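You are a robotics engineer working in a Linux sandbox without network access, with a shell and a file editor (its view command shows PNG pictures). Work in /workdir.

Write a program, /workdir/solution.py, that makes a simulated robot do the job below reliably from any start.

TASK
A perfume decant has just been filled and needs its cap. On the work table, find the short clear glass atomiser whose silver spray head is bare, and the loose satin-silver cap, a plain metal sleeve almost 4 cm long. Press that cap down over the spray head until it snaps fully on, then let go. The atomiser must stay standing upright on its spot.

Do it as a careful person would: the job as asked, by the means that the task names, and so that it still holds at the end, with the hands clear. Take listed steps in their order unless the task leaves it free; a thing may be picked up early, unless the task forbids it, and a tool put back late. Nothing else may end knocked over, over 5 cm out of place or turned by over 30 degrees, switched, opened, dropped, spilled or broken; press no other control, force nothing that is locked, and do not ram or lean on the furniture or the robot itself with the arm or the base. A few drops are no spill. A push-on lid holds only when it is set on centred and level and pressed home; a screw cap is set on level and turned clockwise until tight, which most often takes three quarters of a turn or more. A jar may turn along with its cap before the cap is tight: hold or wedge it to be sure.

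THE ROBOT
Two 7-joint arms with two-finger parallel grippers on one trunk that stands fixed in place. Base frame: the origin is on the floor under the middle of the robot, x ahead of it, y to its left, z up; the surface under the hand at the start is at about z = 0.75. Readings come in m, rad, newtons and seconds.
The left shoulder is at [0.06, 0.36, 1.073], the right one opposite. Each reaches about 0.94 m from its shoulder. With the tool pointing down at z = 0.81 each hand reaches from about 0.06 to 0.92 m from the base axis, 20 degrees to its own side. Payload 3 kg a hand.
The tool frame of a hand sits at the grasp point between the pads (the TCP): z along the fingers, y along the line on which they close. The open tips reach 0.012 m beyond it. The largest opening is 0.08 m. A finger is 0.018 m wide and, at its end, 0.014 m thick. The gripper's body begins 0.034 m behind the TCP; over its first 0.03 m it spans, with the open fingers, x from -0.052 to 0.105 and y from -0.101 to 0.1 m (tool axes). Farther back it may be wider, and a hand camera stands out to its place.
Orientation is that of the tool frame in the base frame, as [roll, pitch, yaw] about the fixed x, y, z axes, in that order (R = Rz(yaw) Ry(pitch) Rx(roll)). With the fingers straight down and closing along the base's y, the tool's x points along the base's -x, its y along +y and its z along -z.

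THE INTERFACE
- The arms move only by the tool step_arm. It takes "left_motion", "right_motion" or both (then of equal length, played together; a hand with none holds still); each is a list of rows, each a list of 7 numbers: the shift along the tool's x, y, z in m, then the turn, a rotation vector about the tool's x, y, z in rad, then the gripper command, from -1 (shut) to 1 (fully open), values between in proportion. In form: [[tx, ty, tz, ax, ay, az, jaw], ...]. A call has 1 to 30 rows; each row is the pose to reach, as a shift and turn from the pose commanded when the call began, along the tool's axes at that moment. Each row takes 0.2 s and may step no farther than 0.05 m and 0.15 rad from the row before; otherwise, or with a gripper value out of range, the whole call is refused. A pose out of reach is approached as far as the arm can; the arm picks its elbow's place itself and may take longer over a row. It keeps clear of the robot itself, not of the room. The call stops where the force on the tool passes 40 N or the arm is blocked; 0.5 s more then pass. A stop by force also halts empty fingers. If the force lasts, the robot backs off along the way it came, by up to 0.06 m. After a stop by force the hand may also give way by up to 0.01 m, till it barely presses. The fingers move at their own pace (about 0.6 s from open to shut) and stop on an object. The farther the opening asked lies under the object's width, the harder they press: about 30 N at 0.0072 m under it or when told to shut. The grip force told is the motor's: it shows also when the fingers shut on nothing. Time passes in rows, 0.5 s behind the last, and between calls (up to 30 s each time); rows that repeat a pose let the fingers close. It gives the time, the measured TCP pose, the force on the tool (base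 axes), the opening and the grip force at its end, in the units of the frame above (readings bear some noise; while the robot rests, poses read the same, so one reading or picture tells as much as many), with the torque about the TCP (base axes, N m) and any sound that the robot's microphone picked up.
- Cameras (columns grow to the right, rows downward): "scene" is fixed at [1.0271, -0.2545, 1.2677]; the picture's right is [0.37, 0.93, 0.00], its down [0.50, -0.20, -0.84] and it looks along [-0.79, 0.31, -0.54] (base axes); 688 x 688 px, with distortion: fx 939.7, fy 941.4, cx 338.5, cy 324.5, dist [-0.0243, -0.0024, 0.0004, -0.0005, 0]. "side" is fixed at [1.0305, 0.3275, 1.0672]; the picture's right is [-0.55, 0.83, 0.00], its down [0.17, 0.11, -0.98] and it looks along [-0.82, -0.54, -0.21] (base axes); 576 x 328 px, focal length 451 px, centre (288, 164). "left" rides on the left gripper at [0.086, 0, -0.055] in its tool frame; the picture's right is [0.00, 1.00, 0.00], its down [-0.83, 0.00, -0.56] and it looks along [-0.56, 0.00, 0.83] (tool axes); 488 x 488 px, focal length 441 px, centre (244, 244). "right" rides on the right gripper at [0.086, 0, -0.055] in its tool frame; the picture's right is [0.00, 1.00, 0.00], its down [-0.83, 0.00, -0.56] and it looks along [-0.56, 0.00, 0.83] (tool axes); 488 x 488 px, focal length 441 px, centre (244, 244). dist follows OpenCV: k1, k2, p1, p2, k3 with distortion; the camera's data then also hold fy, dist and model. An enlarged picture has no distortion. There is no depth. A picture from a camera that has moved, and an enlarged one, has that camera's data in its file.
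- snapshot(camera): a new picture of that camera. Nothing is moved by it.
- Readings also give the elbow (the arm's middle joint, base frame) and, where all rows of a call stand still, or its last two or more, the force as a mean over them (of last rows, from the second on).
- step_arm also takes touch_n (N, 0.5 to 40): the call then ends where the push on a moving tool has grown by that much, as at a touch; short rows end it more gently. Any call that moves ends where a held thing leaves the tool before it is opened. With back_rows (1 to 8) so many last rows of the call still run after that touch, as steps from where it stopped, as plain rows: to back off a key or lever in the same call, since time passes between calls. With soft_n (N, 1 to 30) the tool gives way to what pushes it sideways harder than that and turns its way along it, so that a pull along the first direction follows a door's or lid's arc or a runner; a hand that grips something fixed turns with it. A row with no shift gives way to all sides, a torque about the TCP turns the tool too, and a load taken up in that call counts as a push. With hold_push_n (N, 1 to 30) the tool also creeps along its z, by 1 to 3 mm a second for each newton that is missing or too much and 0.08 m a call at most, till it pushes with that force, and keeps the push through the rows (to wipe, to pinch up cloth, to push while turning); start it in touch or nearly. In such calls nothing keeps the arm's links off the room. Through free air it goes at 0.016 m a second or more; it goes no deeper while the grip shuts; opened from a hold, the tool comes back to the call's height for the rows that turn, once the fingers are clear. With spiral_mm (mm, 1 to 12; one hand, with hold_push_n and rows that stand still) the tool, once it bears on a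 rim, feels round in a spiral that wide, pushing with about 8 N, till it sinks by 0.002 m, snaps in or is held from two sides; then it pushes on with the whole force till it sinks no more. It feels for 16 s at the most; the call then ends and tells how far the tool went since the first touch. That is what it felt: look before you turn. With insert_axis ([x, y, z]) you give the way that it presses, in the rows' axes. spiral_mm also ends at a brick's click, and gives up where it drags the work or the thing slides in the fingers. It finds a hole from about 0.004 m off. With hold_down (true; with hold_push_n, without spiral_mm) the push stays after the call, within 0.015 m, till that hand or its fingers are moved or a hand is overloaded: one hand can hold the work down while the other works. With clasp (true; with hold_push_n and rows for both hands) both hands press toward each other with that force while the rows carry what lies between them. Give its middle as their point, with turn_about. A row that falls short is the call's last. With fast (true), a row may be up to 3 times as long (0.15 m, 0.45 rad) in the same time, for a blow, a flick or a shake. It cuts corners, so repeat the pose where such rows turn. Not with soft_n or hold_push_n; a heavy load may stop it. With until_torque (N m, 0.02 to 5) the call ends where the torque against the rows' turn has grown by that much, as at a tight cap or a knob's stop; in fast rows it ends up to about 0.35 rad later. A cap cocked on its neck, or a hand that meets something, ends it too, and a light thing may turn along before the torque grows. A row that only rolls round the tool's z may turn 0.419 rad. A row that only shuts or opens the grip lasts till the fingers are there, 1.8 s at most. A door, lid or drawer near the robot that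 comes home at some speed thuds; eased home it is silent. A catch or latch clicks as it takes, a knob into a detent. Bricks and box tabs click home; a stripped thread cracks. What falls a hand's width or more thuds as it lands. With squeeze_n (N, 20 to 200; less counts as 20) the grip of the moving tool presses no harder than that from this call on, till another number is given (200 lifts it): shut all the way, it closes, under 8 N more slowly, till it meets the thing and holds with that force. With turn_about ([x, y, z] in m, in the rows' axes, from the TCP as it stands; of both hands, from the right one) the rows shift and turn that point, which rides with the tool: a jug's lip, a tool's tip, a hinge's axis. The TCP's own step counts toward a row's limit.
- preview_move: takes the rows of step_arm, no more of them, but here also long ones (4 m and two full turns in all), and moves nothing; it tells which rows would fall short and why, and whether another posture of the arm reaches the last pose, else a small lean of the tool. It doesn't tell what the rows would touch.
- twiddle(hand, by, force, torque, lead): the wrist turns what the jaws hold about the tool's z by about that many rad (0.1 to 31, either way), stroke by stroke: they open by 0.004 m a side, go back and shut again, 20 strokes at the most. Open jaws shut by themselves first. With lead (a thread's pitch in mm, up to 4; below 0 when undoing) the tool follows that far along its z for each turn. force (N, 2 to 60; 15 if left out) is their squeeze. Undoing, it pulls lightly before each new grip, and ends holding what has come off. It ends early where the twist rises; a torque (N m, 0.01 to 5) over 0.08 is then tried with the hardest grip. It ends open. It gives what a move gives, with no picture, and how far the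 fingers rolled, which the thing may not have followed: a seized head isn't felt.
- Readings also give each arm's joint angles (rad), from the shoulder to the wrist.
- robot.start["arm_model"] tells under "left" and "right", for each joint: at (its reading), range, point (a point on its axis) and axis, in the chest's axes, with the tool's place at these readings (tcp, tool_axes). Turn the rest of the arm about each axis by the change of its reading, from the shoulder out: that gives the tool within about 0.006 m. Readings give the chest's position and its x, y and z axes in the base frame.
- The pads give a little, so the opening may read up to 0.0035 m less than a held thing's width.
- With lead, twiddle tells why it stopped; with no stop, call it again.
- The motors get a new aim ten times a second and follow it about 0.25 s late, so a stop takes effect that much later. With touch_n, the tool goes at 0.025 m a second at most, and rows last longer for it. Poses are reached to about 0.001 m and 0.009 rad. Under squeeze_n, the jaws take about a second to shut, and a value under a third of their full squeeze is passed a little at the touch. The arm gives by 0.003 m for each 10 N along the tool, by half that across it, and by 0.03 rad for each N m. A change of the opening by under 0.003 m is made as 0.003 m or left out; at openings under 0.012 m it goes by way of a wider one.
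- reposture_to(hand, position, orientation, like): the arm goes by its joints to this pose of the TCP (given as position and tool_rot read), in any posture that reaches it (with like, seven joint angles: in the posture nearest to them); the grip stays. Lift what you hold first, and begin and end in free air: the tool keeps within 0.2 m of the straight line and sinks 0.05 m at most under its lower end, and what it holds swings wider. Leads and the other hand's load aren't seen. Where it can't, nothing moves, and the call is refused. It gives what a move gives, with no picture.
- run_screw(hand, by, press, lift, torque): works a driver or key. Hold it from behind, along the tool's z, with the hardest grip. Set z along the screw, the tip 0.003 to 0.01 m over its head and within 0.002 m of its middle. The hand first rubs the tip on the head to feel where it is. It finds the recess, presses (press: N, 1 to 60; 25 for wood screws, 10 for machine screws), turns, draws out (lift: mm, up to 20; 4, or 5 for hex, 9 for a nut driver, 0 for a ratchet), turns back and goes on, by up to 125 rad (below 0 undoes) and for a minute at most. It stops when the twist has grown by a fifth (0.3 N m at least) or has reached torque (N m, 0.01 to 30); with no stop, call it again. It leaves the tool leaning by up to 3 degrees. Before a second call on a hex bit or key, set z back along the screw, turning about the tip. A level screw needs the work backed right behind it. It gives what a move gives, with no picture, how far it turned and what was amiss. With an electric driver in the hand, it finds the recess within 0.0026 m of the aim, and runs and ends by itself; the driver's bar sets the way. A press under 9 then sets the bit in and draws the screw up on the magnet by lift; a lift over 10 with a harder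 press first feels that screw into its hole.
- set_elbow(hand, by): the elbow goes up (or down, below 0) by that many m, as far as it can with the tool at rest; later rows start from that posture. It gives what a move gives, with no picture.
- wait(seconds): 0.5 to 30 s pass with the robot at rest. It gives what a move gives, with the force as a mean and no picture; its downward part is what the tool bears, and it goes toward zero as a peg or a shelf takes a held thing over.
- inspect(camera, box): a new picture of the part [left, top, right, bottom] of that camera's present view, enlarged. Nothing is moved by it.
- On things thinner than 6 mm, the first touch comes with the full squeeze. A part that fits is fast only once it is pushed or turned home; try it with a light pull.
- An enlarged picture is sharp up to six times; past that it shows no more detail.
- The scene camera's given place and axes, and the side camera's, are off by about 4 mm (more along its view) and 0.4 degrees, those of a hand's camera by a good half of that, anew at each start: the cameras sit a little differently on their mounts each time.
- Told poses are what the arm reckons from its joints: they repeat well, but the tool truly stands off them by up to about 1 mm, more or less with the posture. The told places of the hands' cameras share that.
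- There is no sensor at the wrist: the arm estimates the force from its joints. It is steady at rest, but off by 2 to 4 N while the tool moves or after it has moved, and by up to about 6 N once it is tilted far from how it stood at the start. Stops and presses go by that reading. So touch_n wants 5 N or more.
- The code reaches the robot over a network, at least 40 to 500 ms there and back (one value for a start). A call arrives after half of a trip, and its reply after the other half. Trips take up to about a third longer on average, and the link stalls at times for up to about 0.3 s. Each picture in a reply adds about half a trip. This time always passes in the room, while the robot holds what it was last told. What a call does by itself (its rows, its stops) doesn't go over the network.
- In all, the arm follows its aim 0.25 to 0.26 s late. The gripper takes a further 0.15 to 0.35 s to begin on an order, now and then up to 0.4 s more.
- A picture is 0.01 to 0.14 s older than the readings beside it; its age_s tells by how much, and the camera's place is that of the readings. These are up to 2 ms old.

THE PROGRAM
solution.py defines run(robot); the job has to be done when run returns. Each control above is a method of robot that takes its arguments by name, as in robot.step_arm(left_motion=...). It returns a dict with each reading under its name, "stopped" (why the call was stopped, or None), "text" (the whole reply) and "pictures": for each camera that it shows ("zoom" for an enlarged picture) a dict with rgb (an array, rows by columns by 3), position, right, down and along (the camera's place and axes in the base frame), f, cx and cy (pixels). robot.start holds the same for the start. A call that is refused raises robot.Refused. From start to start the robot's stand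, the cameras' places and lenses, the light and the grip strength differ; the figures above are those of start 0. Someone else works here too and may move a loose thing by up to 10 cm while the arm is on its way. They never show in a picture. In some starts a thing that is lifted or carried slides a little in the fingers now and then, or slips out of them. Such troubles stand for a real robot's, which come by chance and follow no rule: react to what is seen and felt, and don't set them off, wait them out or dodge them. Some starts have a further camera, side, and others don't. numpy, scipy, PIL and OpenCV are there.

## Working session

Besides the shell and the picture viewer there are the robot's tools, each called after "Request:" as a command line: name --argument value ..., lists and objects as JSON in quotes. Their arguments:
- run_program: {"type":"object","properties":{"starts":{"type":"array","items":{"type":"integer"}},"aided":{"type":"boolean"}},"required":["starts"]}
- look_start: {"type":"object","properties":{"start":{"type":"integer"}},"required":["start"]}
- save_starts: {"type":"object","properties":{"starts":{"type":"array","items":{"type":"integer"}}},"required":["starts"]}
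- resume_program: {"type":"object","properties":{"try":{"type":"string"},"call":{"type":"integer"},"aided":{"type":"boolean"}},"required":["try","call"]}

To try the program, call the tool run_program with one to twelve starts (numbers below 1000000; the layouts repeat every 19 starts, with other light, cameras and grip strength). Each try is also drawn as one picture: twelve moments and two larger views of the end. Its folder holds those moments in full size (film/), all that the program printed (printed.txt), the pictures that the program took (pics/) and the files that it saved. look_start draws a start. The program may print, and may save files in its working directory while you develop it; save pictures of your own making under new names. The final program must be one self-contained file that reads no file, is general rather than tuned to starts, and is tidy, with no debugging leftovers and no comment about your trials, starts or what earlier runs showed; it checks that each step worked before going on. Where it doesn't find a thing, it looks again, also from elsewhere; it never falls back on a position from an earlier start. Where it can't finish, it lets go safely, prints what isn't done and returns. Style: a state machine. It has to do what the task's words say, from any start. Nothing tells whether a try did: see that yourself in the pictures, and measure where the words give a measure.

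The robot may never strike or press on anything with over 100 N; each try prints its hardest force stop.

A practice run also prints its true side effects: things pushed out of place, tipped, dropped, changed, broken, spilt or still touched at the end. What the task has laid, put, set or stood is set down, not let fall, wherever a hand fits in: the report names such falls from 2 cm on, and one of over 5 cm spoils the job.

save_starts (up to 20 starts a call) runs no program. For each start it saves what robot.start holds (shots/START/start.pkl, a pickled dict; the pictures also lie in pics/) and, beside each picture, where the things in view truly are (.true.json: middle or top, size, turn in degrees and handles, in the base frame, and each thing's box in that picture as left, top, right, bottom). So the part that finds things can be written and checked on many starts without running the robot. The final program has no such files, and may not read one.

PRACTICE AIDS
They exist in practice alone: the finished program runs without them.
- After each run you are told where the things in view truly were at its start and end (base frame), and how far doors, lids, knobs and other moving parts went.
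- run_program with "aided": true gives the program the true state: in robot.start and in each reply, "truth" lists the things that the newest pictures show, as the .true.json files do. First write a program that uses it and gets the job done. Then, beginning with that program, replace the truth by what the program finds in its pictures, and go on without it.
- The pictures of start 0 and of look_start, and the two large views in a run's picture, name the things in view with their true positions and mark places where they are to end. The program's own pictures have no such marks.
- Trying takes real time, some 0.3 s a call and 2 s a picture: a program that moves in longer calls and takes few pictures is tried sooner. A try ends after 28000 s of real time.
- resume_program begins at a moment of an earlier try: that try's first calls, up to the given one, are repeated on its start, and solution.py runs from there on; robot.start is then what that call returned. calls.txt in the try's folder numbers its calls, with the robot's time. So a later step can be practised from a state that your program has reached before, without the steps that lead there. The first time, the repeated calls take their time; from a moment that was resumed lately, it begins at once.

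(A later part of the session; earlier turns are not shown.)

Request:
resume_program --try "038_start312" --call 229 --aided true

```text
start 312: the program ran to its end; ended at 677 s after 301 calls; force stops 0; side effects: none; picture: runs/039_start312/film.png
truly, at the start (base frame, m): spray pump middle [0.62, -0.09, 0.787], turned 90.0 degrees; long satin overcap middle [0.62, 0.05, 0.768], turned 90.0 degrees; toner cap middle [0.851, -0.264, 0.918], turned 178.0 degrees; short silver-capped atomiser button middle [0.62, -0.09, 0.817], slid to -0.0 (shut 0.0, open 0.003); short silver-capped perfume atomiser middle [0.62, -0.09, 0.777], turned 90.0 degrees; test tube middle [0.853, 0.167, 0.832], turned 90.0 degrees; test tube middle [0.852, 0.142, 0.832], turned 90.0 degrees; test tube middle [0.85, 0.117, 0.832], turned 90.0 degrees; lettered box lid middle [0.722, -0.504, 0.778], turned 91.0 degrees; test tube middle [0.848, 0.092, 0.832], turned 90.0 degrees; test tube middle [0.846, 0.067, 0.832], turned 90.0 degrees; toner bottle middle [0.851, -0.264, 0.835], turned 178.0 degrees; white wiping cloth middle [0.725, 0.42, 0.754], its own corners [[0.788, 0.363, 0.754], [0.771, 0.492, 0.754], [0.662, 0.477, 0.754], [0.68, 0.348, 0.755]], 100% lying open; flat gift box middle [0.722, -0.504, 0.77], turned 91.0 degrees; large storage basket middle [0.726, 0.482, 0.83], turned 89.0 degrees; wide sample cap middle [0.877, 0.09, 0.82], turned 90.0 degrees
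truly, at the end (base frame, m): spray pump middle [0.62, -0.09, 0.787], turned 90.0 degrees; long satin overcap middle [0.62, -0.09, 0.816], turned -165.0 degrees; short silver-capped atomiser button middle [0.62, -0.09, 0.817], slid to -0.0 (shut 0.0, open 0.003); short silver-capped perfume atomiser middle [0.62, -0.09, 0.777], turned 90.0 degrees; toner cap middle [0.851, -0.264, 0.918], turned 178.0 degrees; flacon cap middle [0.833, -0.071, 0.764], turned 84.0 degrees; flacon cap middle [0.829, -0.179, 0.764], turned 93.0 degrees; test tube middle [0.846, 0.067, 0.832], turned 90.0 degrees; test tube middle [0.848, 0.092, 0.832], turned 90.0 degrees; toner bottle middle [0.851, -0.264, 0.835], turned 178.0 degrees; dropper cap middle [0.896, -0.001, 0.806], turned 125.0 degrees; test tube middle [0.85, 0.117, 0.832], turned 90.0 degrees; sample cap middle [0.883, -0.239, 0.815], turned 90.0 degrees; black perfume flacon middle [0.886, -0.077, 0.764], turned 84.0 degrees; wide sample cap middle [0.877, 0.09, 0.82], turned 90.0 degrees; green perfume flacon middle [0.881, -0.176, 0.764], turned 93.0 degrees
truly, parts that move: short silver-capped atomiser button slides from 0 (shut) to 3 (open) mm: -0 at the start, -0 to -0 on the way, -0 at the end; silver button slides from 0 (shut) to 3 (open) mm: -0 at the start, -0 to -0 on the way, -0 at the end
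The cap is snapped on and the atomiser stands upright.
survey seek_fallen_cap size_up none pick_up | lay_down | withdraw survey seek_fallen_cap size_up none pick_up | SLIP withdraw survey seek_fallen_cap size_up none pick_up | stand_up | withdraw survey calibrate grip carry align lower | | press heard: snap check finish
```

```bash
cd /workdir && cp dev/main.py solution.py && wc -l solution.py && python3 -c "import ast;ast.parse(open('solution.py').read())" && cat solution.py
```

```text
948 solution.py
"""Press the loose metal cap onto the bare perfume atomiser.

The sides of both parts mirror the table, but their flat tops show as clean discs. A disc of
known size in an enlarged picture from a hand's camera gives its place in space, so the same
measurement finds the parts, calibrates the camera, follows the cap in the fingers and checks
how deep it sits at the end.

The states run survey, calibrate, grip, carry, align, lower, press, check and finish. The others
recover: they find a part that was moved, press a cap that sits proud, or stand up a fallen one.
"""
from collections import Counter, namedtuple

import cv2
import numpy as np
from scipy import ndimage, optimize, signal
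from scipy.spatial.transform import Rotation

# The parts, in metres.
TABLE_Z = 0.75
CAP_LENGTH = 0.036
CAP_WIDTH = 0.017
CAP_DISC = 0.00769          # radius of the cap's flat top
CAP_BORE = 0.00725          # radius of its open end
ATOMISER_HEIGHT = 0.072
BUTTON_DISC = 0.0042        # radius of the spray button's flat top
COLLAR_DEPTH = 0.0138       # from the button's top down to the collar's upper edge
BEAD_DEPTH = 0.023          # how far the cap's rim gets below the button's top before the snap
SEAT_DEPTH = 0.0242         # and after it

# The robot, in metres and newtons.
FULL_OPENING = 0.08
WORK_OPENING = 0.048
FINGERTIP = 0.012           # beyond the TCP
PALM = 0.034                # behind the TCP
REACH = 0.775               # level distance from the shoulder, with the tool pointing down
SAFE_Z = 0.97
CARRY_Z = 0.88              # clears the atomiser with the hand leaning either way
EASY_REACH = 0.53           # leaves the wrist free to turn and lean
WRIST_RANGE = 2.55          # radians of turn either way from the middle
TOUCH_FORCE = 5.0
MOST_PUSH = 32.0

GRIP_DEPTH = 0.0035         # of the cap's top behind the TCP: in view, and between the pads' notches
PLAY = 0.004                # gap between each finger and the cap once it is let go
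HOVER = 0.02                # gap under the cap's rim at which the button is still in full view
LYING_PITCH = -0.40         # the hand leans this far to take a fallen cap, and the other way
STANDING_PITCH = 0.98       # to stand it up; both leave its body just clear of the table
LYING_Z = TABLE_Z + 0.0145  # the TCP's height in each of the two
STANDING_Z = TABLE_Z + 0.033
MOST_VISITS = 20            # of any one state
VANTAGES = [(0.42, 0.0, 1.02), (0.46, -0.12, 1.0), (0.46, 0.12, 1.0), (0.30, 0.0, 1.05),
            (0.36, -0.22, 1.05), (0.36, 0.22, 1.05)]
UP = np.array([0.0, 0.0, 1.0])

Disc = namedtuple("Disc", "centre normal radius share view")


class Unfinished(Exception):
    """The job can't be carried on; the message tells why."""


# ---------------------------------------------------------------- geometry

def unit(vectors):
    return vectors / np.linalg.norm(vectors, axis=-1, keepdims=True)


def level(vector):
    return vector * [1.0, 1.0, 0.0]


def level_gap(a, b):
    return float(np.linalg.norm(level(a - b)))


def turn(rotvec):
    return Rotation.from_rotvec(rotvec).as_matrix()


def pointing_down(yaw=0.0, pitch=0.0):
    """Tool axes with the fingers down; a pitch below zero swings them forward."""
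    return Rotation.from_euler("yz", [pitch, yaw]).as_matrix() @ np.diag([-1.0, 1.0, -1.0])


def camera_towards(direction, pitch):
    """Tool axes with the fingers down and the camera's side turned to this direction."""
    return pointing_down(np.arctan2(-direction[1], -direction[0]), pitch)


def palm_room(offset):
    """How far the spray head, at this offset in the tool's frame, stays beside hand and camera."""
    return max(-0.052 - offset[0], offset[0] - 0.135, abs(offset[1]) - 0.101) - 0.012


def plane_axes(normal):
    first = unit(np.cross(np.eye(3)[np.argmin(np.abs(normal))], normal))
    return first, np.cross(normal, first)


def lean(axis):
    return float(np.arccos(np.clip(axis @ UP, -1.0, 1.0)))


# ---------------------------------------------------------------- vision

class View:
    """A picture from a hand's camera, with the camera's pose corrected for its mount."""

    def __init__(self, picture, mount):
        axes = np.column_stack([picture["right"], picture["down"], picture["along"]])
        self.told_origin = np.array(picture["position"], float)
        self.told_axes = Rotation.from_matrix(axes).as_matrix()
        self.origin = self.told_origin + self.told_axes @ mount[:3]
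        self.axes = self.told_axes @ turn(mount[3:])
        self.rgb = np.asarray(picture["rgb"], np.float32)
        self.size = np.array(self.rgb.shape[1::-1])
        self.focal = float(picture["f"])
        self.middle = np.array([picture["cx"], picture["cy"]], float) - 0.5

    def local(self, points):
        return (points - self.origin) @ self.axes

    def pixels(self, points):
        local = self.local(points)
        return self.middle + self.focal * local[..., :2] / np.maximum(local[..., 2:], 1e-3)

    def rays(self, pixels):
        flat = (pixels - self.middle) / self.focal
        return unit(np.concatenate([flat, np.ones_like(flat[..., :1])], -1) @ self.axes.T)

    def shows(self, pixels, margin=0):
        return np.all((pixels >= margin) & (pixels <= self.size - 1 - margin), axis=-1)

    def pixels_per_metre(self, point):
        return self.focal / np.linalg.norm(point - self.origin)

    def sample(self, pixels, blur=0.0):
        rgb = cv2.GaussianBlur(self.rgb, (0, 0), blur) if blur > 0.3 else self.rgb
        return cv2.remap(rgb, pixels.astype(np.float32), None, cv2.INTER_CUBIC,
                         borderMode=cv2.BORDER_REPLICATE)


def flatten(view, middle, normal, half, cell):
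    """Lay the picture onto a plane: the grid's points, their colours and which are in view."""
    steps = np.arange(-half, half + cell / 2, cell)
    first, second = plane_axes(normal)
    grid = middle + steps[:, None, None] * first + steps[None, :, None] * second
    pixels = view.pixels(grid)
    colours = view.sample(pixels, 0.4 * cell * view.pixels_per_metre(middle))
    return grid, colours, view.shows(pixels, 2)


def find_circles(view, middle, normal, half, radii, most):
    """Plain patches with a round edge in a plane, best first, as (score, centre, radius)."""
    cell = min(radii) / 6
    grid, colours, seen = flatten(view, middle, normal, half, cell)
    colours = cv2.GaussianBlur(colours, (0, 0), 0.8)
    slope = np.gradient(colours, axis=0) + 1j * np.gradient(colours, axis=1)
    # Squaring doubles the edge's angle, so that light on dark counts like dark on light.
    energy = (np.abs(slope) ** 2).sum(-1) * seen
    edges = (slope ** 2).sum(-1) / (energy + max(0.05 * np.percentile(energy, 97), 36.0)) * seen
    scores = []
    for cells in np.asarray(radii) / cell:
        steps = np.arange(-int(cells) - 4, int(cells) + 5)
        spokes = steps[:, None] + 1j * steps[None, :]
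        ring = np.exp(-0.5 * ((np.abs(spokes) - cells) / 0.6) ** 2)
        core = np.abs(spokes) < cells - 2.5
        roundness = signal.fftconvolve(edges, ring * np.exp(-2j * np.angle(spokes)), "same").real
        clutter = signal.fftconvolve(np.abs(edges), core, "same")
        scores.append(roundness / ring.sum() - 0.5 * clutter / core.sum())
    score, which = np.max(scores, 0), np.argmax(scores, 0)
    peaks = np.argwhere((score == ndimage.maximum_filter(score, 9)) & (score > 0.15))
    found = [(score[i, j], grid[i, j], radii[which[i, j]]) for i, j in peaks]
    return sorted(found, key=lambda circle: -circle[0])[:most]


def outline(view, centre, normal, radius, count=120):
    angles = np.linspace(0, 2 * np.pi, count, endpoint=False)[:, None]
    first, second = plane_axes(normal)
    return view.pixels(centre + radius * (np.cos(angles) * first + np.sin(angles) * second))


def edge_pixels(view, ring, band, innermost):
    """Edge points within band pixels of a closed outline: the innermost ones, or the nearest."""
    along = unit(np.roll(ring, -1, 0) - np.roll(ring, 1, 0))
    out = along[:, ::-1] * [1, -1]
    out *= np.sign(((ring - ring.mean(0)) * out).sum())
    steps = np.arange(-band - 5, band + 5.1, 0.5)
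    lines = ring[:, None] + steps[None, :, None] * out[:, None]
    strips = np.mean([view.sample(lines + k * along[:, None]) for k in range(-2, 3)], 0)
    slopes = np.linalg.norm(ndimage.gaussian_filter1d(strips, 2.0, axis=1, order=1), axis=-1)
    floor = max(3 * np.percentile(slopes, 20), 0.8)
    found = []
    for line, slope, direction in zip(lines, slopes, out):
        # A short window for the prominence passes sharp edges and leaves out soft reflections.
        peaks, _ = signal.find_peaks(slope, prominence=max(floor, 0.1 * slope.max()), wlen=19)
        peaks = peaks[(np.abs(steps[peaks]) <= band) & view.shows(line[peaks], 4)]
        if len(peaks):
            k = peaks[0] if innermost else peaks[np.argmin(np.abs(steps[peaks]))]
            before, peak, after = slope[k - 1:k + 2]
            between = 0.25 * (before - after) / min(before - 2 * peak + after, -1e-6)
            found.append(line[k] + between * direction)
    return np.reshape(found, (-1, 2))


def misses(view, pixels, centre, normal, radius):
    """How far each pixel lies outside a circle's outline, in pixels."""
    rays = view.rays(pixels)
    facing = rays @ normal
    distance = (centre - view.origin) @ normal / facing
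    spokes = view.origin + distance[:, None] * rays - centre
    out = unit(spokes)
    stretch = np.linalg.norm(out - np.outer((out * rays).sum(1) / facing, normal), axis=1)
    return (np.linalg.norm(spokes, axis=1) - radius) * view.focal / (distance * stretch)


def fit_disc(view, centre, normal, radius, may_lean):
    """Fit a disc of known radius to the edges near a first guess."""
    size = radius * view.pixels_per_metre(centre)

    def pose(x):
        return centre + 1e-3 * x[:3], (turn([*(0.02 * x[3:]), 0.0]) @ normal if may_lean else normal)

    def cost(x, pixels):
        return np.r_[misses(view, pixels, *pose(x), radius), 0.05 * x[3:]]

    x = np.zeros(5)
    for band, innermost, scale in ((0.2 * size, True, 2.0), (0.1 * size, True, 1.0),
                                   (4.0, False, 0.7), (3.0, False, 0.7)):
        ring = outline(view, *pose(x), radius)
        pixels = edge_pixels(view, ring, band, innermost)
        if len(pixels) < 30:
            return None
        x = optimize.least_squares(cost, x, loss="cauchy", f_scale=scale, args=(pixels,)).x
    close = np.abs(misses(view, pixels, *pose(x), radius)) < np.clip(size / 50, 0.7, 1.5)
    share = close.sum() / max(view.shows(ring, 6).sum(), 0.6 * len(ring))
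    return Disc(*pose(x), radius, share, view)


def find_disc(view, guess, radius, slack, normals=(UP,), may_lean=False):
    """The disc of this radius within slack of the guess, or None."""
    radii = radius * np.geomspace(0.87, 1.2, 9)
    circles = [(*circle, normal) for normal in normals
               for circle in find_circles(view, guess, normal, slack + 1.4 * radius, radii, 3)]
    starts = []
    for _, spot, seen_radius, normal in sorted(circles, key=lambda circle: -circle[0])[:5]:
        starts += [(view.origin + (spot - view.origin) * radius / seen_radius, normal), (spot, normal)]
    starts.insert(2, (guess, normals[0]))
    best = None
    for centre, normal in starts:
        disc = fit_disc(view, centre, normal, radius, may_lean)
        if disc and np.linalg.norm(disc.centre - guess) < 2 * slack:
            if disc.share > (best.share if best else 0.75):
                best = disc
        if best and best.share > 0.88:
            break
    return best


def off_sight(disc, point):
    """How far a point lies beside the line of sight to a disc."""
    return np.linalg.norm(np.cross(point - disc.centre, unit(disc.centre - disc.view.origin)))


def find_bar(view, middle, half, cell=0.0015):
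    """A cap on its side, seen as a pale bar on bare table in reach: its middle and axis, or None."""
    sheen_z = TABLE_Z + 0.85 * CAP_WIDTH
    grid, colours, seen = flatten(view, level(middle) + sheen_z * UP, UP, half, cell)
    pale, light = (np.log(channel.clip(0) + 10) for channel in (colours.min(-1), colours.max(-1)))
    pale = np.where(seen, pale - np.median(pale[seen]), 1.0)
    # Other things are paler or darker than the table; the floor beyond its edge is only more vivid.
    things = (pale > 0.5) | ((pale < -0.5) & (light < np.median(light[seen]) - 0.25))
    bare = (ndimage.uniform_filter(1.0 * things, int(0.1 / cell)) < 0.23) & (grid[..., 0] < REACH)
    steps = cell * np.arange(-int(CAP_LENGTH / cell), int(CAP_LENGTH / cell) + 1)
    headings = np.linspace(0, np.pi, 48, endpoint=False)
    scores = []
    for heading in headings:
        spokes = (steps[:, None] + 1j * steps[None, :]) * np.exp(-1j * heading)
        outside = np.maximum(np.abs(spokes.real) - CAP_LENGTH / 2, np.abs(spokes.imag) - 0.38 * CAP_WIDTH)
        bar = np.clip(0.5 - outside / cell, 0, 1)
        border = (outside < 0.01) - bar
        pattern = bar / bar.sum() - 2 * border / border.sum()
        scores.append(bare * signal.fftconvolve(pale.clip(0, 0.7), pattern, "same"))
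    which, i, j = np.unravel_index(np.argmax(scores), np.shape(scores))
    if scores[which][i, j] < 0.32:
        return None
    first, second = plane_axes(UP)
    return (level(grid[i, j]) + (TABLE_Z + CAP_WIDTH / 2) * UP,
            np.cos(headings[which]) * first + np.sin(headings[which]) * second)


def end_is_closed(view, middle, axis):
    """Whether a lying cap's end mirrors the brown table, as its top does, or shows the grey inside."""
    def redness(point, normal, half):
        colours = flatten(view, point, normal, half, half / 15)[1].clip(1)
        return np.log(colours[..., 0] / colours[..., 1])

    guess = middle + CAP_LENGTH / 2 * axis
    disc = find_disc(view, guess, CAP_DISC, 0.008, normals=(axis,))
    end, table = redness(disc.centre if disc else guess, axis, 0.003), redness(middle, UP, 0.04)
    return np.median(end) > 0.77 * np.percentile(table, 80)


def is_hollow(disc):
    """Whether a cap stands upside down, showing a bright rim round its dark inside."""
    def brightness(radius):
        return np.median(disc.view.sample(outline(disc.view, disc.centre, UP, radius)[None]))

    return brightness(0.6 * disc.radius) < 0.7 * brightness(1.05 * disc.radius)


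def fit_mount(discs):
    """The camera's shift and turn on its mount from sightings of one disc that stood still.

    Gives the mount, the disc's place and the largest disagreement between the sightings.
    """
    def places(mount):
        return np.array([d.view.told_origin + d.view.told_axes
                         @ (mount[:3] + turn(mount[3:]) @ d.view.local(d.centre)) for d in discs])

    def cost(mount):
        weights = np.array([[1 / np.linalg.norm(d.view.local(d.centre)) ** 2] for d in discs])
        middle = (weights ** 2 * places(mount)).sum(0) / (weights ** 2).sum()
        return np.r_[((places(mount) - middle) * weights * 150).ravel(),
< truncated lines 327-622 >
    def let_go(self):
        """Open the fingers, see that the cap doesn't go along with one of them, and lift them."""
        hand = self.hand
        looks = 5 if self.holding() else 0
        hand.move(opening=CAP_WIDTH + 2 * PLAY)
        for _ in range(looks):
            seen = self.sight_cap()
            aside = self.grasp[0][1]
            if seen is None or abs(aside) < 0.6 * PLAY:
                break
            self.peel(np.sign(aside) * hand.aim_axes[:, 1], seen[1])
        self.grasp = None
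        hand.move(opening=CAP_WIDTH + 4 * PLAY)
        hand.nudge(0.035 * UP, pace=0.01)

    def put_back(self):
        """Let go of the cap, first standing it back where it was taken if it hangs in the air."""
        hand = self.hand
        rim = hand.position + hand.axes @ self.grasp[0] - CAP_LENGTH * UP
        on_atomiser = level_gap(rim, self.button) < 0.01 and rim[2] < self.button[2]
        if self.holding() and rim[2] > TABLE_Z + 0.005 and not on_atomiser:
            self.view_from(self.cap + 0.01 * UP, self.grasp[0], hand.aim_axes, self.clear_height())
            hand.nudge(-0.015 * UP, pace=0.002, touch_n=TOUCH_FORCE)
        self.let_go()

    def touch_down(self, spot, axes):
        """Come in along the fingers, then straight down to where the table is felt."""
        hand = self.hand
        above = spot + 0.008 * UP
        if not all(hand.move(point, axes, pace=0.02, touch_n=2 * TOUCH_FORCE)
                   for point in (above - 0.12 * axes[:, 2], above)):
            return False
        hand.move(spot - 0.006 * UP, pace=0.0005, touch_n=TOUCH_FORCE)
        return True

    def set_down(self, spot, axes):
        """Put the once fallen cap down here or, if the arm can't, back where it was taken."""
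        hand = self.hand
        for pose in ((spot, axes), self.taken):
            if not hand.grips or (hand.swing_over(*pose, CARRY_Z) and self.touch_down(*pose)):
                break
        else:
            hand.move(level(hand.aim) + LYING_Z * UP, pace=0.003, touch_n=TOUCH_FORCE)
        hand.move(opening=hand.width + 3 * PLAY, rest=3)

    def bearings(self):
        """Level directions at the atomiser: away from the shoulder, and across that, outwards."""
        outward = unit(level(self.button - self.hand.shoulder))
        across = np.cross(UP, outward)
        return outward, across * np.sign(across[0])

    # ------------------------------------------------------------ states

    def survey(self):
        """Find both parts from above and choose the arm that reaches them best."""
        self.take_over(self.hand)
        hand, button, cap = self.hand, None, None
        for _ in self.vantages():
            button = button or hand.find(BUTTON_DISC, TABLE_Z + ATOMISER_HEIGHT)
            cap = cap or hand.find(CAP_DISC, TABLE_Z + CAP_LENGTH)
            if button and cap:
                break
            if not (button or cap) and self.visits["carry"]:
                seated = hand.find(CAP_DISC, self.button[2] + CAP_LENGTH - SEAT_DEPTH)
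                if seated and level_gap(seated.centre, self.button) < 0.12:
                    self.button = level(seated.centre) + self.button[2] * UP
                    return self.check
        if not button:
            raise Unfinished("the atomiser can't be found")
        self.button = button.centre
        if not cap or is_hollow(cap):
            return self.seek_fallen_cap
        self.cap = cap.centre
        self.take_over(min(self.hands, key=lambda hand: max(level_gap(part, hand.shoulder)
                                                            for part in (self.button, self.cap))))
        return self.grip if self.hand.calibrated else self.calibrate

    def calibrate(self):
        """Look at the button from several sides, for its place and for the camera's on its mount."""
        hand = self.hand
        hand.move(opening=WORK_OPENING, rest=0)
        discs = []
        for offset, yaw, pitch in (((-0.07, 0.0, 0.15), 0.0, 0.0), ((-0.025, 0.025, 0.05), 0.6, 0.0),
                                   ((0.01, 0.0, 0.07), 0.0, -0.3), ((-0.025, -0.025, 0.05), -0.6, 0.0),
                                   ((0.0, 0.0, 0.05), 0.0, 0.0)):
            self.view_from(self.button, offset, pointing_down(yaw, pitch), 0.0 if discs else SAFE_Z)
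            disc = hand.measure(self.button, BUTTON_DISC, 0.008 if discs else 0.015)
            if disc is None or abs(disc.centre[2] - TABLE_Z - ATOMISER_HEIGHT) > 0.018:
                return self.survey
            discs.append(disc)
            self.button = disc.centre
        mount, button, spread = fit_mount(discs)
        if spread > 0.0025:
            return self.calibrate
        hand.mount, hand.calibrated, self.button = mount, True, button
        return self.grip

    def grip(self):
        """Come down over the cap, looking on the way, and shut the fingers on it."""
        hand = self.hand
        axes, offset = self.grip_plan()
        hand.move(opening=WORK_OPENING, rest=0)
        height = max(self.button[2], self.cap[2]) + 0.04
        free = self.view_from(self.cap + 0.075 * UP, offset, axes, height)
        if not free or self.atomiser_came_near() or not self.spot_cap(0.015):
            return self.survey
        for gap, pace in ((0.03, 0.03), (0.0, 0.005)):
            free = hand.move(self.cap - axes @ offset + gap * UP, pace=pace, touch_n=2 * TOUCH_FORCE)
            if not (free and self.spot_cap(0.006)):
                return self.survey
        off_centre = (self.cap - hand.position) @ hand.axes - offset
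        if np.linalg.norm(off_centre) > 0.0007:
            hand.nudge(hand.axes @ off_centre, pace=0.002)
        hand.move(opening=CAP_WIDTH + PLAY, rest=0)
        hand.move(opening=0, rest=0)
        self.grasp = offset, UP @ axes
        return self.carry if self.held_cap() else self.regain

    def carry(self):
        """Lift the cap and bring it over the atomiser."""
        hand = self.hand
        hand.move(level(hand.aim) + max(self.clear_height(), hand.aim[2]) * UP, pace=0.02)
        if self.held_cap() is None:
            return self.regain
        axes = pointing_down()
        hand.move(level(self.button - axes @ self.grasp[0]) + self.clear_height() * UP, axes, pace=0.02)
        return self.align

    def align(self):
        """Hold the cap upright just over the button, measuring both from the same place."""
        hand = self.hand
        for _ in range(5):
            held = self.held_cap()
            if held is None:
                return self.regain
            rim, axis = held
            if lean(axis) > 0.015:
                upright = turn(unit(np.cross(axis, UP)) * lean(axis))
                hand.move(rim + upright @ (hand.aim - rim), upright @ hand.aim_axes)
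                continue
            if rim[2] - self.button[2] < HOVER - 0.002:
                hand.nudge((self.button[2] + HOVER - rim[2]) * UP, pace=0.01)
                continue
            disc = hand.measure(self.button, BUTTON_DISC, 0.007)
            if disc is None:
                return self.seek_atomiser
            self.button = disc.centre
            error = self.button + HOVER * UP - rim
            if np.linalg.norm(error) < 0.0015:
                hand.nudge(level(error), pace=0.002)
                return self.lower
            hand.nudge(error, pace=0.005)
        return self.align

    def seek_atomiser(self):
        """The atomiser has left its place: find it again with the cap in hand."""
        for _ in self.vantages():
            button = self.hand.find(BUTTON_DISC, self.button[2])
            if button:
                self.button = button.centre
                return self.carry
        raise Unfinished("the atomiser can't be found")

    def lower(self):
        """Slide the cap over the button and the collar until it rests on the snap bead."""
        hand = self.hand
        waiting_z = self.button[2] - COLLAR_DEPTH + 0.002
        free = hand.nudge((waiting_z - self.button[2] - HOVER) * UP, pace=0.002, touch_n=TOUCH_FORCE)
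        if not free:
            hand.nudge(0.03 * UP, pace=0.005)
            return self.align
        for shift in 0.0005 * np.array([[0, 0], [0, 0], [1, 0], [-1, 0], [0, 1], [0, -1]]):
            rim = self.steer(self.button + [*shift, 0.0])
            if rim is None:
                return self.regain
            self.rest_push = hand.push
            free = hand.nudge((self.button[2] - SEAT_DEPTH - 0.004 - rim[2]) * UP,
                              pace=0.001, touch_n=TOUCH_FORCE)
            self.snapped = hand.heard_snap
            held = self.held_cap()
            if held is None:
                return self.regain
            depth = self.button[2] - held[0][2]
            if depth > SEAT_DEPTH + 0.002:
                return self.carry
            if depth > BEAD_DEPTH - 0.002:
                return self.press
            hand.nudge((waiting_z - held[0][2]) * UP, pace=0.002)
        hand.nudge(-0.002 * UP, pace=0.001, touch_n=TOUCH_FORCE)
        self.let_go()
        return self.check

    def press(self):
        """Press the held cap past the bead and let go."""
        self.press_home(self.rest_push)
        self.let_go()
        return self.check

    def check(self):
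        """See that the cap is level and down on its seat; if no snap was heard, press once more."""
        hand = self.hand
        seat = self.button + (CAP_LENGTH - SEAT_DEPTH) * UP
        self.view_from(seat, (0.0, 0.0, 0.05), pointing_down(), 0.0)
        disc = hand.measure(seat, CAP_DISC, 0.014, may_lean=True)
        if disc is None or disc.centre[2] < seat[2] - 0.004:
            return self.survey
        proud = disc.centre[2] - seat[2]
        self.button = level(disc.centre) + self.button[2] * UP
        seated = lean(disc.normal) < 0.05 and proud < (0.0009 if self.snapped else 0.0004)
        if seated and (self.snapped or self.visits["press_on_top"]):
            return self.finish
        self.cap = disc.centre
        return self.press_on_top if proud < 0.004 else self.grip

    def press_on_top(self):
        """Press the cap home with the shut fingertips, which can't slip along it."""
        hand = self.hand
        self.snapped = False
        hand.move(opening=0.0, rest=0)
        hand.move(self.cap + (FINGERTIP + 0.005) * UP, pointing_down(), pace=0.01)
        rest_push = hand.push
        if not hand.nudge(-0.01 * UP, pace=0.001, touch_n=TOUCH_FORCE):
            self.press_home(rest_push)
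        hand.nudge(0.02 * UP, pace=0.004)
        hand.move(opening=WORK_OPENING, rest=0)
        return self.check

    def regain(self):
        """The cap has left the fingers or isn't seen in them: start on it afresh."""
        self.put_back()
        return self.survey

    def seek_fallen_cap(self):
        """Look for the cap on its side or upside down, and choose the better placed hand."""
        for _ in self.vantages():
            self.fallen = find_bar(self.hand.look(), self.button, 0.36) or self.find_upside_down()
            if self.fallen:
                spot, axis = self.fallen
                self.take_over(min(self.hands,
                                   key=lambda hand: abs(level_gap(spot, hand.shoulder) - EASY_REACH)))
                return self.pick_up if axis[2] else self.size_up
        raise Unfinished("the cap can't be found")

    def size_up(self):
        """Look closely at the lying cap and tell its ends apart."""
        hand, spot = self.hand, self.fallen[0]
        self.view_from(spot, (0.02, 0.0, 0.15), camera_towards(hand.shoulder - spot, 0.0), SAFE_Z)
        bar = find_bar(hand.look(), spot, 0.07)
        if bar is None:
            return self.survey
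        middle, axis = bar
        axis = axis * np.sign(axis @ (hand.shoulder - middle))
        self.view_from(middle, (0.0, 0.0, 0.15), camera_towards(axis, LYING_PITCH), 0.0)
        closed = end_is_closed(hand.look_closely(middle, 0.05), middle, axis)
        self.fallen = middle, (axis if closed else -axis)
        return self.pick_up

    def pick_up(self):
        """Take the fallen cap by its closed end or, with no room for that, just to move it.

        Other things may stand behind the atomiser, so there the hand leans towards the robot.
        """
        hand = self.hand
        middle, axis = self.fallen
        ways = [(middle, turn(angle * UP) @ [-1.0, 0.0, 0.0], self.tip_over if axis[2] else self.lay_down)
                for angle in sorted(0.4 * np.arange(-7, 8), key=abs)]
        if not axis[2] and middle[0] < self.button[0] + 0.02:
            ways.insert(0, (middle + 0.013 * axis, axis, self.stand_up))
        hand.move(opening=0.06, rest=0)
        for spot, side, following in ways:
            spot, axes = level(spot) + LYING_Z * UP, camera_towards(side, LYING_PITCH)
            if (palm_room((self.button - spot) @ axes) > 0 and hand.swing_over(spot, axes, SAFE_Z)
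                    and self.touch_down(spot, axes)):
                break
        else:
            raise Unfinished("the fallen cap lies where the hand can't take it")
        self.taken = spot, axes
        hand.move(hand.position + 0.001 * UP)
        hand.move(opening=0.0, rest=0)
        hand.nudge(-0.12 * axes[:, 2], pace=0.02)
        return following if hand.grips else self.withdraw

    def stand_up(self):
        """Lean the hand the other way and set the cap on its rim."""
        outward, across = self.bearings()
        self.set_down(level(self.button) - 0.15 * outward + STANDING_Z * UP,
                      camera_towards(across, STANDING_PITCH))
        return self.withdraw

    def lay_down(self):
        """Lay the cap where there is room to take it by its end."""
        outward, across = self.bearings()
        self.set_down(level(self.button) - 0.18 * across + LYING_Z * UP,
                      camera_towards(-outward, LYING_PITCH))
        return self.withdraw

    def tip_over(self):
        """Lean a cap that stood upside down so far that it lies down as it is let go."""
        outward, across = self.bearings()
        self.set_down(level(self.button) - 0.15 * outward + LYING_Z * UP,
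                      camera_towards(across, -LYING_PITCH))
        return self.withdraw

    def withdraw(self):
        """Bring the empty hand back over the table, fingers down."""
        self.hand.move(opening=FULL_OPENING, rest=0)
        self.hand.swing_over(np.array(VANTAGES[0]), pointing_down(), SAFE_Z)
        return self.survey

    def give_up(self):
        """Let go safely and lift the hand clear."""
        if self.grasp is not None:
            self.put_back()
        elif self.hand.grips and self.taken:
            self.set_down(*self.taken)
        self.hand.rise()
        return None

    def finish(self):
        """Lift the hand clear."""
        self.hand.rise()
        print("The cap is snapped on and the atomiser stands upright.")
        return None


def run(robot):
    Capping(robot).run()
```

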